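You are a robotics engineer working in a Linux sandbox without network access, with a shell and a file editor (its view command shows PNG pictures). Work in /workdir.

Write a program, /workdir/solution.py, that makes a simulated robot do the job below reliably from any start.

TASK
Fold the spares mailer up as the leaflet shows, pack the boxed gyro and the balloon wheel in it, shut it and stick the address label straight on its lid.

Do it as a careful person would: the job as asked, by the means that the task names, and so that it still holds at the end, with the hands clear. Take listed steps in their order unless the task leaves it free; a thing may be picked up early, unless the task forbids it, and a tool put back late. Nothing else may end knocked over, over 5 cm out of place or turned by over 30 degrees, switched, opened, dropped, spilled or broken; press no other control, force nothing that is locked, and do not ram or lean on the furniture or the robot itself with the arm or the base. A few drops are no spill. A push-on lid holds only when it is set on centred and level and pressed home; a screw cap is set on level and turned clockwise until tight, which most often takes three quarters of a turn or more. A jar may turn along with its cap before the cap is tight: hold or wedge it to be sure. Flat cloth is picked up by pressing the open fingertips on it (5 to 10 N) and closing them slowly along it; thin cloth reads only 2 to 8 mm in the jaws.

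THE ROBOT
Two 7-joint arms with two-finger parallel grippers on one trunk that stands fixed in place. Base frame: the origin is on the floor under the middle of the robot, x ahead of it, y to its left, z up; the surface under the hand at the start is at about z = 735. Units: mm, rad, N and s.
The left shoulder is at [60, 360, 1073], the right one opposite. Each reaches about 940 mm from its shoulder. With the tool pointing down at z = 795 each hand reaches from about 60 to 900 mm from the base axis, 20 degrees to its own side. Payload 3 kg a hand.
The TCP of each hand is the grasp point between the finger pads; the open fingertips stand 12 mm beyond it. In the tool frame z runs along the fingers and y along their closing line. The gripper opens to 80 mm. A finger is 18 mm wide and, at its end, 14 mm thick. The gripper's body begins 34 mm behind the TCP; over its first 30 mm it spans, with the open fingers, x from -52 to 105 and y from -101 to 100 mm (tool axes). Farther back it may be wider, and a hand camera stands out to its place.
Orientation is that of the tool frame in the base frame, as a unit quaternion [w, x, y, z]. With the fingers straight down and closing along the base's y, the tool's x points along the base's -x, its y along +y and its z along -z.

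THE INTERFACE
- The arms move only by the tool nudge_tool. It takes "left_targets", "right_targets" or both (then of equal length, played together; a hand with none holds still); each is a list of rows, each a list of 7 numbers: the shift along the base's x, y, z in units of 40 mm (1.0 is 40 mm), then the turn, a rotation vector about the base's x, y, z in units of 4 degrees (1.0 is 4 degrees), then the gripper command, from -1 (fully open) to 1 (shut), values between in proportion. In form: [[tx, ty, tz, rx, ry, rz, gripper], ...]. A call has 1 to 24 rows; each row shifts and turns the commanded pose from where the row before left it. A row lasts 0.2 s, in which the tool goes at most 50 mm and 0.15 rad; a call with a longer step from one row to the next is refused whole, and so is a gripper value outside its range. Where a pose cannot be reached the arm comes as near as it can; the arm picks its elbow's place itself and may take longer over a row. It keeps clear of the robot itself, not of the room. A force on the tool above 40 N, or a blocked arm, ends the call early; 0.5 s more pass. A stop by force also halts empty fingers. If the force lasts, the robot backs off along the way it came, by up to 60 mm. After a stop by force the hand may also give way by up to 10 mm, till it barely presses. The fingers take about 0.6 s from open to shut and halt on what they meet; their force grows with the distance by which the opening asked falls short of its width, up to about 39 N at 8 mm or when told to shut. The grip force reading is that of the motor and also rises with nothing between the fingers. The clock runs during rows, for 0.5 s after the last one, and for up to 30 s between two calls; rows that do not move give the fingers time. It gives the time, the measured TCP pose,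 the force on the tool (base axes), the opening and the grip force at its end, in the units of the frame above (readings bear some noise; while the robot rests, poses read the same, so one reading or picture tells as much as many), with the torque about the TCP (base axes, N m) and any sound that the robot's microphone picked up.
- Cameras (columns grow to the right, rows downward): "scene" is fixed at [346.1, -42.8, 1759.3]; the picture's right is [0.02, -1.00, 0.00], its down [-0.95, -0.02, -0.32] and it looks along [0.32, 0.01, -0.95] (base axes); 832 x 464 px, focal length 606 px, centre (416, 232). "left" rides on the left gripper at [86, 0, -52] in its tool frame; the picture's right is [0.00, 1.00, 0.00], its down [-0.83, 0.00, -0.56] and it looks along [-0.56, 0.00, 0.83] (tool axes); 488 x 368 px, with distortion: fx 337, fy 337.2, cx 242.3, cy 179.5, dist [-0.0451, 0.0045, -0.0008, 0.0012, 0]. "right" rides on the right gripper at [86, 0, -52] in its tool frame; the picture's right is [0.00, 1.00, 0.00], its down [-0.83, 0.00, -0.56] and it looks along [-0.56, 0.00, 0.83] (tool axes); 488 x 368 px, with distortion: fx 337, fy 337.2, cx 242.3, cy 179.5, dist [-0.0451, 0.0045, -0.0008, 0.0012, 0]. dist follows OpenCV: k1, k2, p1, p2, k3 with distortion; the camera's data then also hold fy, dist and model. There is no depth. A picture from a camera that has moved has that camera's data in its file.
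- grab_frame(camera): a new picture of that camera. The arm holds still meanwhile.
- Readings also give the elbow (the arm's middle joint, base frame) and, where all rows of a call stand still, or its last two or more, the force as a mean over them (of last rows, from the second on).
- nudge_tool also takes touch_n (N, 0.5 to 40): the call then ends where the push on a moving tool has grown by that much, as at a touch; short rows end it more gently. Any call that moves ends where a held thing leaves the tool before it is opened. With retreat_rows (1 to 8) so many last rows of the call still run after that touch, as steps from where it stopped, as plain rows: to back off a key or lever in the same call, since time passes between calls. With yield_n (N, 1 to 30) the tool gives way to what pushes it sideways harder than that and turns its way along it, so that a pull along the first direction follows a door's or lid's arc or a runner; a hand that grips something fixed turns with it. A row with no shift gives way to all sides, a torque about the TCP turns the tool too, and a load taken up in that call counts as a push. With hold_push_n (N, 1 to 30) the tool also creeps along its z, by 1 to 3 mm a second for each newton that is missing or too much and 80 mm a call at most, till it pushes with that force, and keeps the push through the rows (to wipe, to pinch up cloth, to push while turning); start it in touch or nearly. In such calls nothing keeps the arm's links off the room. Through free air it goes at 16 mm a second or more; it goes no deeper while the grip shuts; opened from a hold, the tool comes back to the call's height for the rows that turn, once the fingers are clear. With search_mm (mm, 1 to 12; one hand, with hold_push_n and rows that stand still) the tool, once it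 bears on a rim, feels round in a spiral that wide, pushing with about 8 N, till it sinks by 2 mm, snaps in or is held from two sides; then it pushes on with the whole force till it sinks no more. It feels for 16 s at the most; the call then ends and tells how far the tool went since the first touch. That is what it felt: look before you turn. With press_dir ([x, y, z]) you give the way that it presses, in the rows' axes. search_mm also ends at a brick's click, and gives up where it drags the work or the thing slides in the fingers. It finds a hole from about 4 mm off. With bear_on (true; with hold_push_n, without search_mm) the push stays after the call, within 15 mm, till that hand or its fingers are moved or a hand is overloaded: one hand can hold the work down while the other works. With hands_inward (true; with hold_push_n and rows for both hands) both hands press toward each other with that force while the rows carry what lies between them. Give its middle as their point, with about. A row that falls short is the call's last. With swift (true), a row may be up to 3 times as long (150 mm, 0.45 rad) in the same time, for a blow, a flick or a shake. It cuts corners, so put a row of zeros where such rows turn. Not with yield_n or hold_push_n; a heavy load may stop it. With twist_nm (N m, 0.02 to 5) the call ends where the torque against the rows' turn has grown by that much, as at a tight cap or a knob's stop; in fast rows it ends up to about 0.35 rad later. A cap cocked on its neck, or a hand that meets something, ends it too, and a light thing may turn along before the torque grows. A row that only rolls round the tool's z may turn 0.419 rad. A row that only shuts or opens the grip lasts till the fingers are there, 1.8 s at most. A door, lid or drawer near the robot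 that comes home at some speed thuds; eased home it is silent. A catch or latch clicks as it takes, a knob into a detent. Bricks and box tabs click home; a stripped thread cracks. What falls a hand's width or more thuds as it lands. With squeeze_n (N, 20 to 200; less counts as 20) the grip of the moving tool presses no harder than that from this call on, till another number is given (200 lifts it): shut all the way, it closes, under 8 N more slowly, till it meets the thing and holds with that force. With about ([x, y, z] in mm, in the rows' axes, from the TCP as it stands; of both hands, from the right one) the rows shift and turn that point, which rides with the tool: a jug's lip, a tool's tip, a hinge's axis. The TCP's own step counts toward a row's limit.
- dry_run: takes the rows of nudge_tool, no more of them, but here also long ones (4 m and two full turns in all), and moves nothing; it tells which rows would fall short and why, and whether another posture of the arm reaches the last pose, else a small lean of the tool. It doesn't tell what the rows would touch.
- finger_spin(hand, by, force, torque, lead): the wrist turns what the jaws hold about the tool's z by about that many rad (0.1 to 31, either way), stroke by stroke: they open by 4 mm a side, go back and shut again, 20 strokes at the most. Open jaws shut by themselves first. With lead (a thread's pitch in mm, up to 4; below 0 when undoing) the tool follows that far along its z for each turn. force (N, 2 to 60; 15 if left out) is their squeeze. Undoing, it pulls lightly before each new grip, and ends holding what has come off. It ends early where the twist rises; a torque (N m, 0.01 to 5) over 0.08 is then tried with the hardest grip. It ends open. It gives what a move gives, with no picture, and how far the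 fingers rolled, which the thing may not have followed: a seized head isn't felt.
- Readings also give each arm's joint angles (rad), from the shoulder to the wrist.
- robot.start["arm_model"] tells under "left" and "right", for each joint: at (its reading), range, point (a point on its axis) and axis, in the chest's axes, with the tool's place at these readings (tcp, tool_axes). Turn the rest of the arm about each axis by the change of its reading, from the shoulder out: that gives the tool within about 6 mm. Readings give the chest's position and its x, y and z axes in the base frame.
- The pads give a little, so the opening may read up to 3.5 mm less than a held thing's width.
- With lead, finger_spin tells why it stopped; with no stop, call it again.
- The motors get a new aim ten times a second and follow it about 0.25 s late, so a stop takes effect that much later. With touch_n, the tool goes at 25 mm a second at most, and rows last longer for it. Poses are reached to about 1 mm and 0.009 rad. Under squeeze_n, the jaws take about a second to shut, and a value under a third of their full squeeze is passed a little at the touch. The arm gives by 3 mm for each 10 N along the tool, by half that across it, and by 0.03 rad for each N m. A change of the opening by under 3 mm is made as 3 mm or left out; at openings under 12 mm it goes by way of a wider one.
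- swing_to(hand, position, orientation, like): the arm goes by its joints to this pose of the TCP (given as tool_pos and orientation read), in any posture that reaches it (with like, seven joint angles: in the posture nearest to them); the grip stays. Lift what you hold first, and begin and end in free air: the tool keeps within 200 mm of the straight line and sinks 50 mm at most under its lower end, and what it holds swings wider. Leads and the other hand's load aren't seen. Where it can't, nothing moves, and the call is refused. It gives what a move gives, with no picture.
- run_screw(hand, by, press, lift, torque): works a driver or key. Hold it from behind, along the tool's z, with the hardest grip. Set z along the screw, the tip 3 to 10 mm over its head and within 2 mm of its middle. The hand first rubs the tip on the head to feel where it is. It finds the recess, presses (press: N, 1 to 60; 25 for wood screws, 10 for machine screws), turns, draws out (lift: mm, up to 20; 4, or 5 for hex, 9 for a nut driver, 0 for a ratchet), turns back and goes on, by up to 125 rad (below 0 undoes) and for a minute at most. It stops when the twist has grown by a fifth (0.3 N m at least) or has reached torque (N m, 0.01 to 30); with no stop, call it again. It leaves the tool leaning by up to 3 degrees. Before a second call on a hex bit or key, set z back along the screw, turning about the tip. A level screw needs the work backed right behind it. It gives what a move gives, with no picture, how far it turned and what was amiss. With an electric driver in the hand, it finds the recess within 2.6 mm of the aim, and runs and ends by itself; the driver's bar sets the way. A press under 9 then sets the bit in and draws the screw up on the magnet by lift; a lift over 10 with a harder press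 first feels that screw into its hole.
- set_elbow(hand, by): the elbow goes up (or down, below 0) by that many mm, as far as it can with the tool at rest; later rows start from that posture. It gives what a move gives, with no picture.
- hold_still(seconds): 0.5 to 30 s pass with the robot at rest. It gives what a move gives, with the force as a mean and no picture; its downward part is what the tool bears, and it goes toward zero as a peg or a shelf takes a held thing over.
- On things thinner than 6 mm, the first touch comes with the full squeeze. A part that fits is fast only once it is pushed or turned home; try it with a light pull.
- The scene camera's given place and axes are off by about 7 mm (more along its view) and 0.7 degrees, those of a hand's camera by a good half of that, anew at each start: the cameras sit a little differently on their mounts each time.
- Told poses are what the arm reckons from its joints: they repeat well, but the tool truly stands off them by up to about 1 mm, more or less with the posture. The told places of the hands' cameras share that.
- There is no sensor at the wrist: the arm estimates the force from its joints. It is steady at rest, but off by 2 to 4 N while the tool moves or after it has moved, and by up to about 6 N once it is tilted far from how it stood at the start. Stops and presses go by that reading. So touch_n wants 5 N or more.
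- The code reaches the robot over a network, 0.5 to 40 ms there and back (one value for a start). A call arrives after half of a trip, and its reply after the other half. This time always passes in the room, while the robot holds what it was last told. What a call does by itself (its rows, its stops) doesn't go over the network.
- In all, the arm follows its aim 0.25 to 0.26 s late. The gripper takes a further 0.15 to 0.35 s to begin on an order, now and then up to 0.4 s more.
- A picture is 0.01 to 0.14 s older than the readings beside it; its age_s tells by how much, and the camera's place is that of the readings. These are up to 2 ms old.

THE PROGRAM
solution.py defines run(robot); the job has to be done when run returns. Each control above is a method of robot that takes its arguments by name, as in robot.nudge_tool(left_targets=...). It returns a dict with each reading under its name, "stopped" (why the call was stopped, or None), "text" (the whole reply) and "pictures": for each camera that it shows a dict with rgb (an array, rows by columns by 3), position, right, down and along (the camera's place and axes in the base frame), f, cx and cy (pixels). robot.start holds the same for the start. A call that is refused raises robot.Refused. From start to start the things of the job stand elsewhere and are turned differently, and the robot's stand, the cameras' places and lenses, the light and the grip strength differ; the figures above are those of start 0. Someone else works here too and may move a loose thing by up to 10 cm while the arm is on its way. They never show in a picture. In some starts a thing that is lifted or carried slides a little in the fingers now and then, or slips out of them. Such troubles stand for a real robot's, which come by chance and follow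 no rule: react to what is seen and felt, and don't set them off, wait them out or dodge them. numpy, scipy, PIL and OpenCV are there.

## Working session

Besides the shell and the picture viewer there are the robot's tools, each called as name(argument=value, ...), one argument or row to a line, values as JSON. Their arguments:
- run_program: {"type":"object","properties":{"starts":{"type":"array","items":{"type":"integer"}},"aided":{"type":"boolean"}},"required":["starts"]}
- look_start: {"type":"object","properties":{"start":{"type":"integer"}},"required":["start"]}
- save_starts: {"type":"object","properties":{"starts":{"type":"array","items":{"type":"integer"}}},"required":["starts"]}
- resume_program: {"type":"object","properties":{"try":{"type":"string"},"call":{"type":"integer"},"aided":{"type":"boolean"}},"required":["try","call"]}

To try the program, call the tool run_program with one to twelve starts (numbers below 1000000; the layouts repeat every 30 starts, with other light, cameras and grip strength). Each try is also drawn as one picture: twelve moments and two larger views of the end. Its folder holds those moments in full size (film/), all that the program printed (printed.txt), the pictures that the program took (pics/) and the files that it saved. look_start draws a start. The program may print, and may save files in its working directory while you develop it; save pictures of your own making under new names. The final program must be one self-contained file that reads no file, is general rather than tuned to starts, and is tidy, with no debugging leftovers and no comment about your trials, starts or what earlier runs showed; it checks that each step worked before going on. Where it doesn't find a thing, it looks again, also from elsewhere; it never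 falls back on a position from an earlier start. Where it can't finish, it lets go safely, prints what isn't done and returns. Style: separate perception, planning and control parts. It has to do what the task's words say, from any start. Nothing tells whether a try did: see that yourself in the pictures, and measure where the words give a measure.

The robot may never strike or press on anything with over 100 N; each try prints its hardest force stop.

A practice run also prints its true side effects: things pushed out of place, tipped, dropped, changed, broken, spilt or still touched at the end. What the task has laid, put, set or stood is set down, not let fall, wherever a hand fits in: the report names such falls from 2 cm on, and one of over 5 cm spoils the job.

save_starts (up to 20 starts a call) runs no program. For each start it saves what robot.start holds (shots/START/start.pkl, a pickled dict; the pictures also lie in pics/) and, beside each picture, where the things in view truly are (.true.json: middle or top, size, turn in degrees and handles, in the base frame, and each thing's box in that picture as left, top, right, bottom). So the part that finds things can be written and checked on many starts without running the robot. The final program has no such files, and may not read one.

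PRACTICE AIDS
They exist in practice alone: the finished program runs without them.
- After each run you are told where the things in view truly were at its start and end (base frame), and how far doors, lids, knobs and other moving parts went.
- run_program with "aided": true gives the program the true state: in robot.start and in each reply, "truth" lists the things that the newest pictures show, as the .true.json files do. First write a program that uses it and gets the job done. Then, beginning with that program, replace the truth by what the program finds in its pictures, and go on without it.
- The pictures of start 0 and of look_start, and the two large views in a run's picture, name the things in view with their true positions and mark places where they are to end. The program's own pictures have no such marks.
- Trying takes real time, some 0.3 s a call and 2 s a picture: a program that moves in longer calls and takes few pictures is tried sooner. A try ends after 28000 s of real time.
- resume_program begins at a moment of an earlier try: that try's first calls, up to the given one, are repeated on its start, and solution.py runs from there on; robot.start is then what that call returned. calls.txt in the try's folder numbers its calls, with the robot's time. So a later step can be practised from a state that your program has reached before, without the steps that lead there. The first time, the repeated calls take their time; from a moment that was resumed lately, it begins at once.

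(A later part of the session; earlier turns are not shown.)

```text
truly, parts that move: spares mailer left inner wall turns from 90 (shut) to 0 (open) degrees: -0 at the start, -0 to 135.2 on the way, 90.8 at the end; spares mailer right wall top turns from 90 (shut) to 0 (open) degrees: -0 at the start, -0.1 to 98.2 on the way, 90.6 at the end; spares mailer left wall top turns from 90 (shut) to 0 (open) degrees: -0 at the start, -0.1 to 90.5 on the way, 88.5 at the end; spares mailer right inner wall turns from 90 (shut) to 0 (open) degrees: -0 at the start, -0 to 99.4 on the way, 88.7 at the end; spares mailer right outer wall turns from 90 (shut) to 0 (open) degrees: 0 at the start, 0 to 90.5 on the way, 89.5 at the end; spares mailer right back ear turns from 90 (shut) to 0 (open) degrees: 0 at the start, -33.2 to 158.3 on the way, 89.5 at the end; spares mailer left outer wall turns from 90 (shut) to 0 (open) degrees: 0 at the start, 0 to 90.6 on the way, 89.5 at the end; spares mailer right front ear turns from 90 (shut) to 0 (open) degrees: -0 at the start, -0 to 161.6 on the way, 89.5 at the end
The mailer is packed, shut and labelled.

start 103: the program ran to its end; ended at 648 s after 397 calls; force stops 0; side effects: none; picture: runs/082_start103/film.png
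truly, at the start (base frame, mm): spares mailer middle [567.0, -55.0, 748.0], turned -90.0 degrees; boxed gyro middle [726.0, 163.0, 755.0], turned 7.0 degrees; spares mailer inside top [571.0, -55.0, 750.0], turned -90.0 degrees; balloon wheel middle [681.0, 299.0, 755.0], turned -44.0 degrees; address label middle [656.0, -400.0, 822.0], turned -90.0 degrees; spares mailer left inner wall middle [566.0, 137.0, 748.0], turned to -0.0 degrees (shut 90.0, open 0.0); spares mailer left wall top middle [566.0, 105.0, 748.0], turned to -0.0 degrees (shut 90.0, open 0.0); spares mailer left outer wall middle [566.0, 72.0, 748.0], turned to 0.0 degrees (shut 90.0, open 0.0); spares mailer left front ear middle [482.0, 64.0, 748.0], turned to -0.0 degrees (shut 90.0, open 0.0); spares mailer left back ear middle [651.0, 65.0, 748.0], turned to 0.0 degrees (shut 90.0, open 0.0); spares mailer right back ear middle [652.0, -174.0, 748.0], turned to 0.0 degrees (shut 90.0, open 0.0); spares mailer right wall top middle [568.0, -215.0, 748.0], turned to -0.0 degrees (shut 90.0, open 0.0); spares mailer right inner wall middle [569.0, -247.0, 748.0], turned to -0.0 degrees (shut 90.0, open 0.0); spares mailer right outer wall middle [568.0, -183.0, 748.0], turned to 0.0 degrees (shut 90.0, open 0.0); label feeder middle [694.0, -399.0, 784.0], turned -90.0 degrees; spares mailer right lid wing middle [738.0, -162.0, 748.0], turned to 0.0 degrees (shut 90.0, open 0.0)
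truly, at the end (base frame, mm): address label middle [535.0, -74.0, 806.0], turned -86.0 degrees; spares mailer left wall top middle [525.0, 42.0, 807.0], turned to 88.8 degrees (shut 90.0, open 0.0); spares mailer right wall top middle [538.0, -148.0, 807.0], turned to 89.1 degrees (shut 90.0, open 0.0); spares mailer left lid wing middle [527.0, 29.0, 783.0], turned to 103.3 degrees (shut 90.0, open 0.0); spares mailer left outer wall middle [525.0, 46.0, 778.0], turned to 89.5 degrees (shut 90.0, open 0.0); spares mailer left inner wall middle [526.0, 39.0, 778.0], turned to 90.5 degrees (shut 90.0, open 0.0); spares mailer right lid wing middle [538.0, -135.0, 783.0], turned to 101.8 degrees (shut 90.0, open 0.0); spares mailer right outer wall middle [539.0, -151.0, 778.0], turned to 89.5 degrees (shut 90.0, open 0.0); spares mailer right inner wall middle [538.0, -144.0, 778.0], turned to 90.2 degrees (shut 90.0, open 0.0); spares mailer lid middle [533.0, -52.0, 804.0], turned to 91.5 degrees (shut 90.0, open 0.0); spares mailer back wall middle [588.0, -49.0, 778.0], turned to 90.9 degrees (shut 90.0, open 0.0); spares mailer tuck flap middle [478.0, -56.0, 776.0], turned to 88.0 degrees (shut 90.0, open 0.0); spares mailer front wall middle [475.0, -56.0, 777.0], turned to 89.4 degrees (shut 90.0, open 0.0); black project board middle [651.0, -55.0, 741.0], turned -90.0 degrees; label feeder middle [697.0, -399.0, 784.0], turned -90.0 degrees
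truly, parts that move: spares mailer left inner wall turns from 90 (shut) to 0 (open) degrees: -0 at the start, -0 to 136.4 on the way, 90.5 at the end; spares mailer left wall top turns from 90 (shut) to 0 (open) degrees: -0 at the start, -0.1 to 90.7 on the way, 88.8 at the end; spares mailer left outer wall turns from 90 (shut) to 0 (open) degrees: 0 at the start, 0 to 90.6 on the way, 89.5 at the end; spares mailer left front ear turns from 90 (shut) to 0 (open) degrees: -0 at the start, -0 to 161.7 on the way, 89.7 at the end; spares mailer left back ear turns from 90 (shut) to 0 (open) degrees: 0 at the start, -58.6 to 159.8 on the way, 89.5 at the end; spares mailer right back ear turns from 90 (shut) to 0 (open) degrees: 0 at the start, -32.6 to 159.2 on the way, 89.5 at the end; spares mailer right wall top turns from 90 (shut) to 0 (open) degrees: -0 at the start, -0.1 to 97.7 on the way, 89.1 at the end; spares mailer right inner wall turns from 90 (shut) to 0 (open) degrees: -0 at the start, -0 to 108.2 on the way, 90.2 at the end
The mailer is packed, shut and labelled.

start 104: the program ran to its end; ended at 654 s after 386 calls; force stops 1, the hardest at 40 N; side effects: none; picture: runs/082_start104/film.png
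truly, at the start (base frame, mm): spares mailer middle [565.0, -51.0, 748.0], turned -90.0 degrees; boxed gyro middle [714.0, 243.0, 755.0], turned -16.0 degrees; spares mailer inside top [569.0, -51.0, 750.0], turned -90.0 degrees; balloon wheel middle [675.0, 346.0, 755.0], turned 134.0 degrees; address label middle [648.0, -397.0, 822.0], turned -90.0 degrees; spares mailer left inner wall middle [566.0, 140.0, 748.0], turned to -0.0 degrees (shut 90.0, open 0.0); spares mailer left wall top middle [566.0, 108.0, 748.0], turned to -0.0 degrees (shut 90.0, open 0.0); spares mailer left front ear middle [482.0, 69.0, 748.0], turned to -0.0 degrees (shut 90.0, open 0.0); spares mailer left outer wall middle [566.0, 76.0, 748.0], turned to 0.0 degrees (shut 90.0, open 0.0); spares mailer right inner wall middle [563.0, -243.0, 748.0], turned to -0.0 degrees (shut 90.0, open 0.0); spares mailer right wall top middle [564.0, -211.0, 748.0], turned to -0.0 degrees (shut 90.0, open 0.0); spares mailer right outer wall middle [564.0, -179.0, 748.0], turned to 0.0 degrees (shut 90.0, open 0.0); spares mailer left back ear middle [650.0, 68.0, 748.0], turned to 0.0 degrees (shut 90.0, open 0.0); spares mailer right front ear middle [480.0, -171.0, 748.0], turned to -0.0 degrees (shut 90.0, open 0.0); spares mailer right back ear middle [648.0, -172.0, 748.0], turned to 0.0 degrees (shut 90.0, open 0.0); spares mailer front wall middle [480.0, -51.0, 748.0], turned to 0.0 degrees (shut 90.0, open 0.0)
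truly, at the end (base frame, mm): address label middle [540.0, -66.0, 806.0], turned -90.0 degrees; spares mailer left wall top middle [536.0, 50.0, 807.0], turned to 89.4 degrees (shut 90.0, open 0.0); spares mailer right wall top middle [538.0, -141.0, 807.0], turned to 88.8 degrees (shut 90.0, open 0.0); spares mailer left lid wing middle [537.0, 37.0, 783.0], turned to 103.2 degrees (shut 90.0, open 0.0); spares mailer right lid wing middle [538.0, -128.0, 783.0], turned to 101.7 degrees (shut 90.0, open 0.0); spares mailer left outer wall middle [536.0, 53.0, 778.0], turned to 89.5 degrees (shut 90.0, open 0.0); spares mailer right outer wall middle [538.0, -144.0, 778.0], turned to 89.5 degrees (shut 90.0, open 0.0); spares mailer left inner wall middle [536.0, 46.0, 778.0], turned to 89.9 degrees (shut 90.0, open 0.0); spares mailer right inner wall middle [538.0, -137.0, 778.0], turned to 90.5 degrees (shut 90.0, open 0.0); spares mailer lid middle [538.0, -45.0, 804.0], turned to 91.5 degrees (shut 90.0, open 0.0); spares mailer back wall middle [593.0, -45.0, 778.0], turned to 90.9 degrees (shut 90.0, open 0.0); spares mailer tuck flap middle [483.0, -46.0, 776.0], turned to 88.0 degrees (shut 90.0, open 0.0); spares mailer front wall middle [480.0, -46.0, 777.0], turned to 89.4 degrees (shut 90.0, open 0.0); black project board middle [648.0, -52.0, 741.0], turned -90.0 degrees; label feeder middle [687.0, -397.0, 784.0], turned -90.0 degrees
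truly, parts that move: spares mailer left inner wall turns from 90 (shut) to 0 (open) degrees: -0 at the start, -0 to 110.3 on the way, 89.9 at the end; spares mailer left wall top turns from 90 (shut) to 0 (open) degrees: -0 at the start, -0.1 to 98.5 on the way, 89.4 at the end; spares mailer left front ear turns from 90 (shut) to 0 (open) degrees: -0 at the start, -0 to 162.6 on the way, 89.7 at the end; spares mailer left outer wall turns from 90 (shut) to 0 (open) degrees: 0 at the start, 0 to 90.5 on the way, 89.5 at the end; spares mailer right inner wall turns from 90 (shut) to 0 (open) degrees: -0 at the start, -0 to 135 on the way, 90.5 at the end; spares mailer right wall top turns from 90 (shut) to 0 (open) degrees: -0 at the start, -0.1 to 91.1 on the way, 88.8 at the end; spares mailer right outer wall turns from 90 (shut) to 0 (open) degrees: 0 at the start, -0.1 to 90.6 on the way, 89.5 at the end; spares mailer left back ear turns from 90 (shut) to 0 (open) degrees: 0 at the start, -58.9 to 160.7 on the way, 89.5 at the end
The mailer is packed, shut and labelled.

start 105: the program ran to its end; ended at 528 s after 311 calls; force stops 0; side effects: none; picture: runs/082_start105/film.png
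truly, at the start (base frame, mm): spares mailer middle [616.0, -11.0, 748.0], turned -90.0 degrees; boxed gyro middle [742.0, 265.0, 755.0], turned 47.0 degrees; spares mailer inside top [620.0, -11.0, 750.0], turned -90.0 degrees; balloon wheel middle [542.0, 259.0, 755.0], turned -130.0 degrees; address label middle [705.0, -355.0, 822.0], turned -90.0 degrees; spares mailer right front ear middle [533.0, -131.0, 748.0], turned to -0.0 degrees (shut 90.0, open 0.0); spares mailer right inner wall middle [618.0, -202.0, 748.0], turned to -0.0 degrees (shut 90.0, open 0.0); spares mailer right wall top middle [617.0, -170.0, 748.0], turned to -0.0 degrees (shut 90.0, open 0.0); spares mailer right outer wall middle [617.0, -138.0, 748.0], turned to 0.0 degrees (shut 90.0, open 0.0); spares mailer front wall middle [531.0, -11.0, 748.0], turned to 0.0 degrees (shut 90.0, open 0.0); spares mailer right back ear middle [701.0, -130.0, 748.0], turned to 0.0 degrees (shut 90.0, open 0.0); spares mailer left inner wall middle [614.0, 181.0, 748.0], turned to -0.0 degrees (shut 90.0, open 0.0); spares mailer left front ear middle [531.0, 109.0, 748.0], turned to -0.0 degrees (shut 90.0, open 0.0); spares mailer left wall top middle [615.0, 149.0, 748.0], turned to -0.0 degrees (shut 90.0, open 0.0); spares mailer left outer wall middle [615.0, 117.0, 748.0], turned to 0.0 degrees (shut 90.0, open 0.0); label feeder middle [743.0, -355.0, 784.0], turned -90.0 degrees
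truly, at the end (base frame, mm): spares mailer middle [581.0, -16.0, 748.0], turned -89.0 degrees; boxed gyro middle [583.0, -52.0, 758.0], turned -180.0 degrees; spares mailer inside top [585.0, -16.0, 750.0], turned -89.0 degrees; balloon wheel middle [581.0, 21.0, 758.0], turned -130.0 degrees; address label middle [705.0, -355.0, 822.0], turned -90.0 degrees; spares mailer tuck flap middle [673.0, -15.0, 937.0], turned to 5.2 degrees (shut 90.0, open 0.0); spares mailer lid middle [652.0, -15.0, 859.0], turned to -17.7 degrees (shut 90.0, open 0.0); spares mailer right lid wing middle [654.0, -124.0, 860.0], turned to 0.0 degrees (shut 90.0, open 0.0); spares mailer left lid wing middle [632.0, 67.0, 866.0], turned to 100.7 degrees (shut 90.0, open 0.0); spares mailer right wall top middle [582.0, -111.0, 807.0], turned to 88.8 degrees (shut 90.0, open 0.0); spares mailer left wall top middle [581.0, 79.0, 807.0], turned to 89.2 degrees (shut 90.0, open 0.0); spares mailer back wall middle [637.0, -16.0, 778.0], turned to 91.2 degrees (shut 90.0, open 0.0); spares mailer right back ear middle [613.0, -111.0, 776.0], turned to 89.5 degrees (shut 90.0, open 0.0); spares mailer right inner wall middle [582.0, -108.0, 778.0], turned to 90.5 degrees (shut 90.0, open 0.0); spares mailer right outer wall middle [582.0, -115.0, 778.0], turned to 89.5 degrees (shut 90.0, open 0.0); spares mailer left outer wall middle [580.0, 82.0, 778.0], turned to 89.5 degrees (shut 90.0, open 0.0)
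truly, parts that move: spares mailer right front ear turns from 90 (shut) to 0 (open) degrees: -0 at the start, -0 to 161.7 on the way, 89.5 at the end; spares mailer right inner wall turns from 90 (shut) to 0 (open) degrees: -0 at the start, -0 to 135.8 on the way, 90.5 at the end; spares mailer right wall top turns from 90 (shut) to 0 (open) degrees: -0 at the start, -0.1 to 90.7 on the way, 88.8 at the end; spares mailer right outer wall turns from 90 (shut) to 0 (open) degrees: 0 at the start, 0 to 90.6 on the way, 89.5 at the end; spares mailer front wall turns from 90 (shut) to 0 (open) degrees: 0 at the start, 0 to 91.8 on the way, 90.8 at the end; spares mailer right back ear turns from 90 (shut) to 0 (open) degrees: 0 at the start, -32.1 to 160.9 on the way, 89.5 at the end; spares mailer left inner wall turns from 90 (shut) to 0 (open) degrees: -0 at the start, -0 to 110.9 on the way, 90.1 at the end; spares mailer left front ear turns from 90 (shut) to 0 (open) degrees: -0 at the start, -0 to 160 on the way, 89.5 at the end
Stopped while creasing the wings: the left wing does not fold over.
Not done: creasing the wings, shutting the lid, peeling the label, sticking the label on

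start 106: the program ran to its end; ended at 648 s after 394 calls; force stops 0; side effects: none; picture: runs/082_start106/film.png
truly, at the start (base frame, mm): spares mailer middle [563.0, -77.0, 748.0], turned -90.0 degrees; boxed gyro middle [711.0, 216.0, 755.0], turned 14.0 degrees; spares mailer inside top [567.0, -77.0, 750.0], turned -90.0 degrees; balloon wheel middle [528.0, 226.0, 755.0], turned -90.0 degrees; address label middle [650.0, -422.0, 822.0], turned -90.0 degrees; spares mailer left inner wall middle [562.0, 115.0, 748.0], turned to -0.0 degrees (shut 90.0, open 0.0); spares mailer left wall top middle [562.0, 83.0, 748.0], turned to -0.0 degrees (shut 90.0, open 0.0); spares mailer right front ear middle [479.0, -197.0, 748.0], turned to -0.0 degrees (shut 90.0, open 0.0); spares mailer left outer wall middle [562.0, 50.0, 748.0], turned to 0.0 degrees (shut 90.0, open 0.0); spares mailer right inner wall middle [564.0, -269.0, 748.0], turned to -0.0 degrees (shut 90.0, open 0.0); spares mailer right wall top middle [563.0, -237.0, 748.0], turned to -0.0 degrees (shut 90.0, open 0.0); spares mailer right outer wall middle [563.0, -205.0, 748.0], turned to 0.0 degrees (shut 90.0, open 0.0); spares mailer left back ear middle [646.0, 43.0, 748.0], turned to 0.0 degrees (shut 90.0, open 0.0); spares mailer left front ear middle [478.0, 42.0, 748.0], turned to -0.0 degrees (shut 90.0, open 0.0); spares mailer front wall middle [477.0, -77.0, 748.0], turned to 0.0 degrees (shut 90.0, open 0.0); spares mailer left lid wing middle [733.0, 32.0, 748.0], turned to 0.0 degrees (shut 90.0, open 0.0)
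truly, at the end (base frame, mm): address label middle [533.0, -89.0, 806.0], turned -90.0 degrees; spares mailer left wall top middle [530.0, 28.0, 807.0], turned to 89.2 degrees (shut 90.0, open 0.0); spares mailer right wall top middle [531.0, -162.0, 807.0], turned to 89.4 degrees (shut 90.0, open 0.0); spares mailer left lid wing middle [531.0, 15.0, 783.0], turned to 103.2 degrees (shut 90.0, open 0.0); spares mailer left outer wall middle [530.0, 31.0, 778.0], turned to 89.5 degrees (shut 90.0, open 0.0); spares mailer left inner wall middle [530.0, 24.0, 778.0], turned to 90.1 degrees (shut 90.0, open 0.0); spares mailer right lid wing middle [532.0, -150.0, 783.0], turned to 101.6 degrees (shut 90.0, open 0.0); spares mailer right outer wall middle [531.0, -166.0, 778.0], turned to 89.5 degrees (shut 90.0, open 0.0); spares mailer right inner wall middle [531.0, -159.0, 778.0], turned to 89.8 degrees (shut 90.0, open 0.0); spares mailer lid middle [531.0, -67.0, 804.0], turned to 91.5 degrees (shut 90.0, open 0.0); spares mailer back wall middle [587.0, -67.0, 778.0], turned to 90.9 degrees (shut 90.0, open 0.0); spares mailer front wall middle [474.0, -68.0, 777.0], turned to 89.4 degrees (shut 90.0, open 0.0); spares mailer tuck flap middle [477.0, -68.0, 776.0], turned to 88.0 degrees (shut 90.0, open 0.0); black project board middle [646.0, -77.0, 741.0], turned -90.0 degrees; label feeder middle [693.0, -422.0, 784.0], turned -90.0 degrees
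truly, parts that move: spares mailer left inner wall turns from 90 (shut) to 0 (open) degrees: -0 at the start, -0 to 129.7 on the way, 90.1 at the end; spares mailer left wall top turns from 90 (shut) to 0 (open) degrees: -0 at the start, -0.1 to 91.1 on the way, 89.2 at the end; spares mailer right front ear turns from 90 (shut) to 0 (open) degrees: -0 at the start, -0 to 166.9 on the way, 89.5 at the end; spares mailer left outer wall turns from 90 (shut) to 0 (open) degrees: 0 at the start, 0 to 90.6 on the way, 89.5 at the end; spares mailer right inner wall turns from 90 (shut) to 0 (open) degrees: -0 at the start, -0 to 134.3 on the way, 89.8 at the end; spares mailer right wall top turns from 90 (shut) to 0 (open) degrees: -0 at the start, -0.1 to 90.3 on the way, 89.4 at the end; spares mailer right outer wall turns from 90 (shut) to 0 (open) degrees: 0 at the start, 0 to 90.6 on the way, 89.5 at the end; spares mailer left back ear turns from 90 (shut) to 0 (open) degrees: 0 at the start, -58.8 to 159.5 on the way, 89.5 at the end
The mailer is packed, shut and labelled.

start 107: the program ran to its end; ended at 666 s after 394 calls; force stops 0; side effects: none; picture: runs/082_start107/film.png
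truly, at the start (base frame, mm): spares mailer middle [561.0, 28.0, 748.0], turned -90.0 degrees; boxed gyro middle [693.0, 280.0, 755.0], turned 85.0 degrees; spares mailer inside top [565.0, 28.0, 750.0], turned -90.0 degrees; balloon wheel middle [582.0, 404.0, 755.0], turned 117.0 degrees; address label middle [649.0, -316.0, 822.0], turned -90.0 degrees; spares mailer right inner wall middle [562.0, -164.0, 748.0], turned to -0.0 degrees (shut 90.0, open 0.0); spares mailer right wall top middle [562.0, -132.0, 748.0], turned to -0.0 degrees (shut 90.0, open 0.0); spares mailer left inner wall middle [559.0, 220.0, 748.0], turned to -0.0 degrees (shut 90.0, open 0.0); spares mailer right outer wall middle [562.0, -100.0, 748.0], turned to 0.0 degrees (shut 90.0, open 0.0); spares mailer right front ear middle [478.0, -92.0, 748.0], turned to -0.0 degrees (shut 90.0, open 0.0); spares mailer left wall top middle [560.0, 188.0, 748.0], turned to -0.0 degrees (shut 90.0, open 0.0); spares mailer left front ear middle [476.0, 147.0, 748.0], turned to -0.0 degrees (shut 90.0, open 0.0); spares mailer left outer wall middle [560.0, 155.0, 748.0], turned to 0.0 degrees (shut 90.0, open 0.0); spares mailer right back ear middle [646.0, -91.0, 748.0], turned to 0.0 degrees (shut 90.0, open 0.0); label feeder middle [687.0, -316.0, 784.0], turned -90.0 degrees; spares mailer left back ear middle [644.0, 148.0, 748.0], turned to 0.0 degrees (shut 90.0, open 0.0)
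truly, at the end (base frame, mm): address label middle [519.0, 11.0, 806.0], turned -88.0 degrees; spares mailer left wall top middle [513.0, 128.0, 807.0], turned to 89.7 degrees (shut 90.0, open 0.0); spares mailer right wall top middle [520.0, -63.0, 807.0], turned to 89.2 degrees (shut 90.0, open 0.0); spares mailer left lid wing middle [514.0, 115.0, 783.0], turned to 103.3 degrees (shut 90.0, open 0.0); spares mailer right lid wing middle [520.0, -50.0, 783.0], turned to 101.6 degrees (shut 90.0, open 0.0); spares mailer left outer wall middle [512.0, 131.0, 778.0], turned to 89.5 degrees (shut 90.0, open 0.0); spares mailer right outer wall middle [520.0, -66.0, 778.0], turned to 89.5 degrees (shut 90.0, open 0.0); spares mailer left inner wall middle [513.0, 124.0, 778.0], turned to 89.6 degrees (shut 90.0, open 0.0); spares mailer right inner wall middle [520.0, -59.0, 778.0], turned to 90.1 degrees (shut 90.0, open 0.0); spares mailer lid middle [517.0, 33.0, 804.0], turned to 91.5 degrees (shut 90.0, open 0.0); spares mailer back wall middle [572.0, 35.0, 778.0], turned to 90.9 degrees (shut 90.0, open 0.0); spares mailer tuck flap middle [463.0, 30.0, 776.0], turned to 88.0 degrees (shut 90.0, open 0.0); spares mailer front wall middle [460.0, 30.0, 777.0], turned to 89.4 degrees (shut 90.0, open 0.0); black project board middle [644.0, 29.0, 741.0], turned -90.0 degrees; label feeder middle [689.0, -316.0, 784.0], turned -90.0 degrees
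truly, parts that move: spares mailer right inner wall turns from 90 (shut) to 0 (open) degrees: -0 at the start, -0 to 110.6 on the way, 90.1 at the end; spares mailer right wall top turns from 90 (shut) to 0 (open) degrees: -0 at the start, -0.1 to 99.1 on the way, 89.2 at the end; spares mailer left inner wall turns from 90 (shut) to 0 (open) degrees: -0 at the start, -0 to 113.5 on the way, 89.6 at the end; spares mailer right outer wall turns from 90 (shut) to 0 (open) degrees: 0 at the start, -0.1 to 90.5 on the way, 89.5 at the end; spares mailer right front ear turns from 90 (shut) to 0 (open) degrees: -0 at the start, -0 to 159.3 on the way, 89.5 at the end; spares mailer left wall top turns from 90 (shut) to 0 (open) degrees: -0 at the start, -0.1 to 91.4 on the way, 89.7 at the end; spares mailer left front ear turns from 90 (shut) to 0 (open) degrees: -0 at the start, -0 to 161.9 on the way, 89.8 at the end; spares mailer left outer wall turns from 90 (shut) to 0 (open) degrees: 0 at the start, 0 to 90.5 on the way, 89.5 at the end
The mailer is packed, shut and labelled.

start 108: the program ran to its end; ended at 650 s after 388 calls; force stops 0; side effects: none; picture: runs/082_start108/film.png
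truly, at the start (base frame, mm): spares mailer middle [610.0, 18.0, 748.0], turned -89.0 degrees; boxed gyro middle [754.0, 418.0, 755.0], turned -148.0 degrees; spares mailer inside top [614.0, 18.0, 750.0], turned -89.0 degrees; balloon wheel middle [584.0, 296.0, 755.0], turned 83.0 degrees; address label middle [700.0, -326.0, 822.0], turned -89.0 degrees; spares mailer right wall top middle [612.0, -142.0, 748.0], turned to -0.0 degrees (shut 90.0, open 0.0); spares mailer right inner wall middle [612.0, -174.0, 748.0], turned to -0.0 degrees (shut 90.0, open 0.0); spares mailer right outer wall middle [612.0, -109.0, 748.0], turned to 0.0 degrees (shut 90.0, open 0.0); spares mailer right front ear middle [527.0, -103.0, 748.0], turned to -0.0 degrees (shut 90.0, open 0.0); spares mailer right back ear middle [696.0, -101.0, 748.0], turned to 0.0 degrees (shut 90.0, open 0.0); spares mailer left inner wall middle [608.0, 210.0, 748.0], turned to -0.0 degrees (shut 90.0, open 0.0); spares mailer left front ear middle [525.0, 137.0, 748.0], turned to -0.0 degrees (shut 90.0, open 0.0); spares mailer left wall top middle [609.0, 178.0, 748.0], turned to -0.0 degrees (shut 90.0, open 0.0); spares mailer front wall middle [525.0, 17.0, 748.0], turned to 0.0 degrees (shut 90.0, open 0.0); label feeder middle [738.0, -326.0, 784.0], turned -89.0 degrees; spares mailer right lid wing middle [782.0, -88.0, 748.0], turned to 0.0 degrees (shut 90.0, open 0.0)
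truly, at the end (base frame, mm): address label middle [566.0, 9.0, 806.0], turned -87.0 degrees; spares mailer left wall top middle [559.0, 124.0, 807.0], turned to 89.1 degrees (shut 90.0, open 0.0); spares mailer right wall top middle [569.0, -66.0, 807.0], turned to 89.4 degrees (shut 90.0, open 0.0); spares mailer left lid wing middle [561.0, 111.0, 783.0], turned to 103.3 degrees (shut 90.0, open 0.0); spares mailer left outer wall middle [559.0, 127.0, 778.0], turned to 89.5 degrees (shut 90.0, open 0.0); spares mailer left inner wall middle [559.0, 120.0, 778.0], turned to 90.2 degrees (shut 90.0, open 0.0); spares mailer right lid wing middle [569.0, -54.0, 783.0], turned to 101.6 degrees (shut 90.0, open 0.0); spares mailer right outer wall middle [569.0, -70.0, 778.0], turned to 89.5 degrees (shut 90.0, open 0.0); spares mailer right inner wall middle [568.0, -62.0, 778.0], turned to 89.9 degrees (shut 90.0, open 0.0); spares mailer lid middle [565.0, 29.0, 804.0], turned to 91.5 degrees (shut 90.0, open 0.0); spares mailer front wall middle [507.0, 26.0, 777.0], turned to 89.4 degrees (shut 90.0, open 0.0); spares mailer tuck flap middle [510.0, 26.0, 776.0], turned to 88.0 degrees (shut 90.0, open 0.0); spares mailer back wall middle [620.0, 32.0, 778.0], turned to 90.9 degrees (shut 90.0, open 0.0); black project board middle [694.0, 19.0, 741.0], turned -89.0 degrees; label feeder middle [739.0, -326.0, 784.0], turned -90.0 degrees
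truly, parts that move: spares mailer right wall top turns from 90 (shut) to 0 (open) degrees: -0 at the start, -0.1 to 98.7 on the way, 89.4 at the end; spares mailer right inner wall turns from 90 (shut) to 0 (open) degrees: -0 at the start, -0 to 111.1 on the way, 89.9 at the end; spares mailer right outer wall turns from 90 (shut) to 0 (open) degrees: 0 at the start, -0.9 to 90.5 on the way, 89.5 at the end; spares mailer right front ear turns from 90 (shut) to 0 (open) degrees: -0 at the start, -0 to 161.8 on the way, 89.5 at the end; spares mailer right back ear turns from 90 (shut) to 0 (open) degrees: 0 at the start, -33.2 to 159.6 on the way, 89.5 at the end; spares mailer left inner wall turns from 90 (shut) to 0 (open) degrees: -0 at the start, -0 to 109.7 on the way, 90.2 at the end; spares mailer left front ear turns from 90 (shut) to 0 (open) degrees: -0 at the start, -0 to 161.3 on the way, 89.5 at the end; spares mailer left wall top turns from 90 (shut) to 0 (open) degrees: -0 at the start, -0 to 98.4 on the way, 89.1 at the end
The mailer is packed, shut and labelled.

start 109: the program ran to its end; ended at 661 s after 395 calls; force stops 0; side effects: none; picture: runs/082_start109/film.png
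truly, at the start (base frame, mm): spares mailer middle [565.0, 96.0, 748.0], turned -90.0 degrees; boxed gyro middle [705.0, 483.0, 755.0], turned 29.0 degrees; spares mailer inside top [569.0, 96.0, 750.0], turned -90.0 degrees; balloon wheel middle [533.0, 445.0, 755.0], turned 42.0 degrees; address label middle [650.0, -250.0, 822.0], turned -90.0 degrees; spares mailer right back ear middle [649.0, -24.0, 748.0], turned to 0.0 degrees (shut 90.0, open 0.0); spares mailer right outer wall middle [565.0, -32.0, 748.0], turned to 0.0 degrees (shut 90.0, open 0.0); spares mailer right wall top middle [564.0, -64.0, 748.0], turned to -0.0 degrees (shut 90.0, open 0.0); spares mailer right lid wing middle [735.0, -13.0, 748.0], turned to 0.0 degrees (shut 90.0, open 0.0); spares mailer right inner wall middle [564.0, -96.0, 748.0], turned to -0.0 degrees (shut 90.0, open 0.0); spares mailer back wall middle [651.0, 95.0, 748.0], turned to -0.0 degrees (shut 90.0, open 0.0); spares mailer left inner wall middle [566.0, 287.0, 748.0], turned to -0.0 degrees (shut 90.0, open 0.0); black project board middle [648.0, 95.0, 741.0], turned -90.0 degrees; spares mailer left wall top middle [566.0, 256.0, 748.0], turned to -0.0 degrees (shut 90.0, open 0.0); spares mailer lid middle [735.0, 95.0, 748.0], turned to 0.0 degrees (shut 90.0, open 0.0); spares mailer right front ear middle [480.0, -24.0, 748.0], turned to -0.0 degrees (shut 90.0, open 0.0)
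truly, at the end (base frame, mm): address label middle [539.0, 79.0, 806.0], turned -89.0 degrees; spares mailer left wall top middle [535.0, 194.0, 807.0], turned to 89.3 degrees (shut 90.0, open 0.0); spares mailer right wall top middle [540.0, 3.0, 807.0], turned to 89.1 degrees (shut 90.0, open 0.0); spares mailer left lid wing middle [536.0, 181.0, 783.0], turned to 103.3 degrees (shut 90.0, open 0.0); spares mailer left outer wall middle [535.0, 197.0, 778.0], turned to 89.5 degrees (shut 90.0, open 0.0); spares mailer left inner wall middle [535.0, 190.0, 778.0], turned to 90.0 degrees (shut 90.0, open 0.0); spares mailer right lid wing middle [540.0, 16.0, 783.0], turned to 101.6 degrees (shut 90.0, open 0.0); spares mailer right outer wall middle [540.0, 0.0, 778.0], turned to 89.5 degrees (shut 90.0, open 0.0); spares mailer right inner wall middle [540.0, 7.0, 778.0], turned to 90.2 degrees (shut 90.0, open 0.0); spares mailer lid middle [538.0, 98.0, 804.0], turned to 91.5 degrees (shut 90.0, open 0.0); spares mailer back wall middle [593.0, 100.0, 778.0], turned to 90.9 degrees (shut 90.0, open 0.0); spares mailer tuck flap middle [484.0, 97.0, 776.0], turned to 88.0 degrees (shut 90.0, open 0.0); spares mailer front wall middle [481.0, 97.0, 777.0], turned to 89.4 degrees (shut 90.0, open 0.0); black project board middle [649.0, 96.0, 741.0], turned -90.0 degrees; label feeder middle [688.0, -250.0, 784.0], turned -90.0 degrees
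truly, parts that move: spares mailer right back ear turns from 90 (shut) to 0 (open) degrees: 0 at the start, -33.6 to 163.5 on the way, 89.5 at the end; spares mailer right outer wall turns from 90 (shut) to 0 (open) degrees: 0 at the start, 0 to 90.6 on the way, 89.5 at the end; spares mailer right wall top turns from 90 (shut) to 0 (open) degrees: -0 at the start, -0 to 91.2 on the way, 89.1 at the end; spares mailer right lid wing turns from 90 (shut) to 0 (open) degrees: 0 at the start, 0 to 172 on the way, 101.6 at the end; spares mailer right inner wall turns from 90 (shut) to 0 (open) degrees: -0 at the start, -0 to 134.8 on the way, 90.2 at the end; spares mailer back wall turns from 90 (shut) to 0 (open) degrees: -0 at the start, -0 to 155.5 on the way, 90.9 at the end; spares mailer left inner wall turns from 90 (shut) to 0 (open) degrees: -0 at the start, -0 to 135.1 on the way, 90 at the end; spares mailer left wall top turns from 90 (shut) to 0 (open) degrees: -0 at the start, -0 to 91.2 on the way, 89.3 at the end
The mailer is packed, shut and labelled.

start 110: the program ran to its end; ended at 672 s after 398 calls; force stops 0; side effects: none; picture: runs/082_start110/film.png
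truly, at the start (base frame, mm): spares mailer middle [563.0, -30.0, 748.0], turned -90.0 degrees; boxed gyro middle [714.0, 261.0, 755.0], turned -96.0 degrees; spares mailer inside top [567.0, -30.0, 750.0], turned -90.0 degrees; balloon wheel middle [490.0, 275.0, 755.0], turned 55.0 degrees; address label middle [649.0, -375.0, 822.0], turned -90.0 degrees; spares mailer right outer wall middle [563.0, -158.0, 748.0], turned to 0.0 degrees (shut 90.0, open 0.0); spares mailer right wall top middle [563.0, -190.0, 748.0], turned to -0.0 degrees (shut 90.0, open 0.0); spares mailer right front ear middle [479.0, -150.0, 748.0], turned to -0.0 degrees (shut 90.0, open 0.0); spares mailer right inner wall middle [563.0, -222.0, 748.0], turned to -0.0 degrees (shut 90.0, open 0.0); spares mailer right back ear middle [647.0, -150.0, 748.0], turned to 0.0 degrees (shut 90.0, open 0.0); spares mailer front wall middle [478.0, -30.0, 748.0], turned to 0.0 degrees (shut 90.0, open 0.0); spares mailer back wall middle [649.0, -30.0, 748.0], turned to -0.0 degrees (shut 90.0, open 0.0); black project board middle [646.0, -30.0, 741.0], turned -90.0 degrees; spares mailer right lid wing middle [733.0, -138.0, 748.0], turned to 0.0 degrees (shut 90.0, open 0.0); label feeder middle [687.0, -375.0, 784.0], turned -90.0 degrees; spares mailer lid middle [733.0, -30.0, 748.0], turned to 0.0 degrees (shut 90.0, open 0.0)
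truly, at the end (base frame, mm): address label middle [534.0, -47.0, 806.0], turned -88.0 degrees; spares mailer left wall top middle [529.0, 68.0, 807.0], turned to 89.1 degrees (shut 90.0, open 0.0); spares mailer right wall top middle [535.0, -122.0, 807.0], turned to 89.0 degrees (shut 90.0, open 0.0); spares mailer left lid wing middle [530.0, 55.0, 783.0], turned to 103.3 degrees (shut 90.0, open 0.0); spares mailer left outer wall middle [528.0, 71.0, 778.0], turned to 89.5 degrees (shut 90.0, open 0.0); spares mailer left inner wall middle [529.0, 64.0, 778.0], turned to 90.2 degrees (shut 90.0, open 0.0); spares mailer right lid wing middle [536.0, -110.0, 783.0], turned to 101.7 degrees (shut 90.0, open 0.0); spares mailer right outer wall middle [536.0, -125.0, 778.0], turned to 89.5 degrees (shut 90.0, open 0.0); spares mailer right inner wall middle [535.0, -118.0, 778.0], turned to 90.3 degrees (shut 90.0, open 0.0); spares mailer lid middle [533.0, -27.0, 804.0], turned to 91.5 degrees (shut 90.0, open 0.0); spares mailer back wall middle [588.0, -25.0, 778.0], turned to 90.9 degrees (shut 90.0, open 0.0); spares mailer tuck flap middle [478.0, -29.0, 776.0], turned to 88.0 degrees (shut 90.0, open 0.0); spares mailer front wall middle [475.0, -29.0, 777.0], turned to 89.3 degrees (shut 90.0, open 0.0); black project board middle [647.0, -30.0, 741.0], turned -90.0 degrees; label feeder middle [692.0, -375.0, 784.0], turned -91.0 degrees
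truly, parts that move: spares mailer right outer wall turns from 90 (shut) to 0 (open) degrees: 0 at the start, -0.1 to 90.6 on the way, 89.5 at the end; spares mailer right wall top turns from 90 (shut) to 0 (open) degrees: -0 at the start, -0 to 90.7 on the way, 89 at the end; spares mailer right front ear turns from 90 (shut) to 0 (open) degrees: -0 at the start, -0 to 163.1 on the way, 89.5 at the end; spares mailer right inner wall turns from 90 (shut) to 0 (open) degrees: -0 at the start, -0 to 133.1 on the way, 90.3 at the end; spares mailer right back ear turns from 90 (shut) to 0 (open) degrees: 0 at the start, -33.3 to 160.7 on the way, 89.5 at the end; spares mailer front wall turns from 90 (shut) to 0 (open) degrees: 0 at the start, 0 to 91.7 on the way, 89.3 at the end; spares mailer back wall turns from 90 (shut) to 0 (open) degrees: -0 at the start, -0 to 155.4 on the way, 90.9 at the end; spares mailer right lid wing turns from 90 (shut) to 0 (open) degrees: 0 at the start, 0 to 172 on the way, 101.7 at the end
The mailer is packed, shut and labelled.

start 111: the program ran to its end; ended at 660 s after 399 calls; force stops 0; side effects: none; picture: runs/082_start111/film.png
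truly, at the start (base frame, mm): spares mailer middle [572.0, -70.0, 748.0], turned -90.0 degrees; boxed gyro middle [693.0, 286.0, 755.0], turned 20.0 degrees; spares mailer inside top [576.0, -70.0, 750.0], turned -90.0 degrees; balloon wheel middle [592.0, 328.0, 755.0], turned 145.0 degrees; address label middle [658.0, -415.0, 822.0], turned -90.0 degrees; spares mailer left inner wall middle [572.0, 122.0, 748.0], turned to -0.0 degrees (shut 90.0, open 0.0); spares mailer left wall top middle [572.0, 90.0, 748.0], turned to -0.0 degrees (shut 90.0, open 0.0); spares mailer left front ear middle [488.0, 50.0, 748.0], turned to -0.0 degrees (shut 90.0, open 0.0); spares mailer left outer wall middle [572.0, 58.0, 748.0], turned to 0.0 degrees (shut 90.0, open 0.0); spares mailer right front ear middle [488.0, -190.0, 748.0], turned to -0.0 degrees (shut 90.0, open 0.0); spares mailer right outer wall middle [572.0, -198.0, 748.0], turned to 0.0 degrees (shut 90.0, open 0.0); spares mailer front wall middle [487.0, -70.0, 748.0], turned to 0.0 degrees (shut 90.0, open 0.0); spares mailer right wall top middle [572.0, -230.0, 748.0], turned to -0.0 degrees (shut 90.0, open 0.0); spares mailer right inner wall middle [572.0, -262.0, 748.0], turned to -0.0 degrees (shut 90.0, open 0.0); spares mailer left back ear middle [656.0, 50.0, 748.0], turned to 0.0 degrees (shut 90.0, open 0.0); spares mailer right back ear middle [656.0, -190.0, 748.0], turned to 0.0 degrees (shut 90.0, open 0.0)
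truly, at the end (base frame, mm): spares mailer middle [541.0, -62.0, 748.0], turned -90.0 degrees; address label middle [542.0, -84.0, 806.0], turned -90.0 degrees; spares mailer left wall top middle [541.0, 33.0, 807.0], turned to 90.0 degrees (shut 90.0, open 0.0); spares mailer right wall top middle [542.0, -157.0, 807.0], turned to 88.8 degrees (shut 90.0, open 0.0); spares mailer left lid wing middle [541.0, 20.0, 783.0], turned to 103.3 degrees (shut 90.0, open 0.0); spares mailer left outer wall middle [541.0, 36.0, 778.0], turned to 89.5 degrees (shut 90.0, open 0.0); spares mailer right lid wing middle [542.0, -145.0, 783.0], turned to 101.6 degrees (shut 90.0, open 0.0); spares mailer left inner wall middle [541.0, 29.0, 778.0], turned to 89.3 degrees (shut 90.0, open 0.0); spares mailer right outer wall middle [542.0, -161.0, 778.0], turned to 89.5 degrees (shut 90.0, open 0.0); spares mailer right inner wall middle [542.0, -154.0, 778.0], turned to 90.5 degrees (shut 90.0, open 0.0); spares mailer lid middle [542.0, -62.0, 804.0], turned to 91.5 degrees (shut 90.0, open 0.0); spares mailer back wall middle [597.0, -62.0, 778.0], turned to 90.9 degrees (shut 90.0, open 0.0); spares mailer tuck flap middle [488.0, -62.0, 776.0], turned to 88.0 degrees (shut 90.0, open 0.0); spares mailer front wall middle [484.0, -62.0, 777.0], turned to 89.4 degrees (shut 90.0, open 0.0); black project board middle [655.0, -70.0, 741.0], turned -90.0 degrees; label feeder middle [700.0, -415.0, 784.0], turned -90.0 degrees
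truly, parts that move: spares mailer left inner wall turns from 90 (shut) to 0 (open) degrees: -0 at the start, -0 to 101.3 on the way, 89.3 at the end; spares mailer left wall top turns from 90 (shut) to 0 (open) degrees: -0 at the start, -0 to 98.7 on the way, 90 at the end; spares mailer left front ear turns from 90 (shut) to 0 (open) degrees: -0 at the start, -0 to 163.2 on the way, 89.7 at the end; spares mailer left outer wall turns from 90 (shut) to 0 (open) degrees: 0 at the start, 0 to 90.5 on the way, 89.5 at the end; spares mailer right front ear turns from 90 (shut) to 0 (open) degrees: -0 at the start, -0 to 164.5 on the way, 89.5 at the end; spares mailer right outer wall turns from 90 (shut) to 0 (open) degrees: 0 at the start, 0 to 90.6 on the way, 89.5 at the end; spares mailer front wall turns from 90 (shut) to 0 (open) degrees: 0 at the start, 0 to 91.8 on the way, 89.4 at the end; spares mailer right wall top turns from 90 (shut) to 0 (open) degrees: -0 at the start, -0.1 to 91 on the way, 88.8 at the end
The mailer is packed, shut and labelled.
```

```bash
cd /workdir; ls runs/082_start105 runs/082_start105/film; tail -60 runs/082_start105/calls.txt | cut -c1-220
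```

```text
runs/082_start105:
calls.txt
film
film.png
pics
printed.txt
solution.py

runs/082_start105/film:
00_0s.png
01_25s.png
02_54s.png
03_77s.png
04_110s.png
05_142s.png
06_190s.png
07_238s.png
08_297s.png
09_351s.png
10_436s.png
11_528s.png
252 444.8 s grab_frame
253 446.9 s nudge_tool
254 448.0 s hold_still
255 448.0 s grab_frame
256 448.9 s nudge_tool
257 450.0 s hold_still
258 450.0 s grab_frame
259 452.3 s nudge_tool
260 453.4 s hold_still
261 453.4 s grab_frame
262 456.1 s nudge_tool
263 457.2 s hold_still
264 458.2 s hold_still
265 458.2 s grab_frame
266 461.1 s nudge_tool
267 463.0 s nudge_tool
268 464.0 s hold_still
269 467.6 s nudge_tool
270 469.1 s nudge_tool
271 470.2 s nudge_tool
272 471.8 s nudge_tool
273 473.2 s nudge_tool
274 474.2 s hold_still
275 474.3 s grab_frame
276 476.0 s nudge_tool
277 477.6 s swing_to
278 479.5 s nudge_tool
279 480.5 s hold_still
280 480.6 s grab_frame
281 480.6 s grab_frame
282 482.5 s set_elbow
283 484.6 s nudge_tool
284 485.7 s nudge_tool
285 487.1 s nudge_tool
286 488.8 s nudge_tool
287 489.9 s nudge_tool
288 492.5 s nudge_tool
289 494.2 s nudge_tool
290 495.5 s nudge_tool
291 496.2 s nudge_tool
292 498.8 s nudge_tool
293 499.7 s nudge_tool
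294 501.2 s nudge_tool
295 503.8 s nudge_tool
296 505.5 s nudge_tool
297 506.8 s nudge_tool
298 507.5 s nudge_tool
299 510.0 s nudge_tool
300 511.1 s nudge_tool
301 512.7 s nudge_tool
302 515.2 s nudge_tool
303 517.0 s nudge_tool
304 518.2 s nudge_tool
305 518.9 s nudge_tool
306 521.5 s nudge_tool
307 522.4 s nudge_tool
308 523.5 s nudge_tool
309 525.5 s nudge_tool
310 526.8 s nudge_tool
311 528.0 s nudge_tool
```

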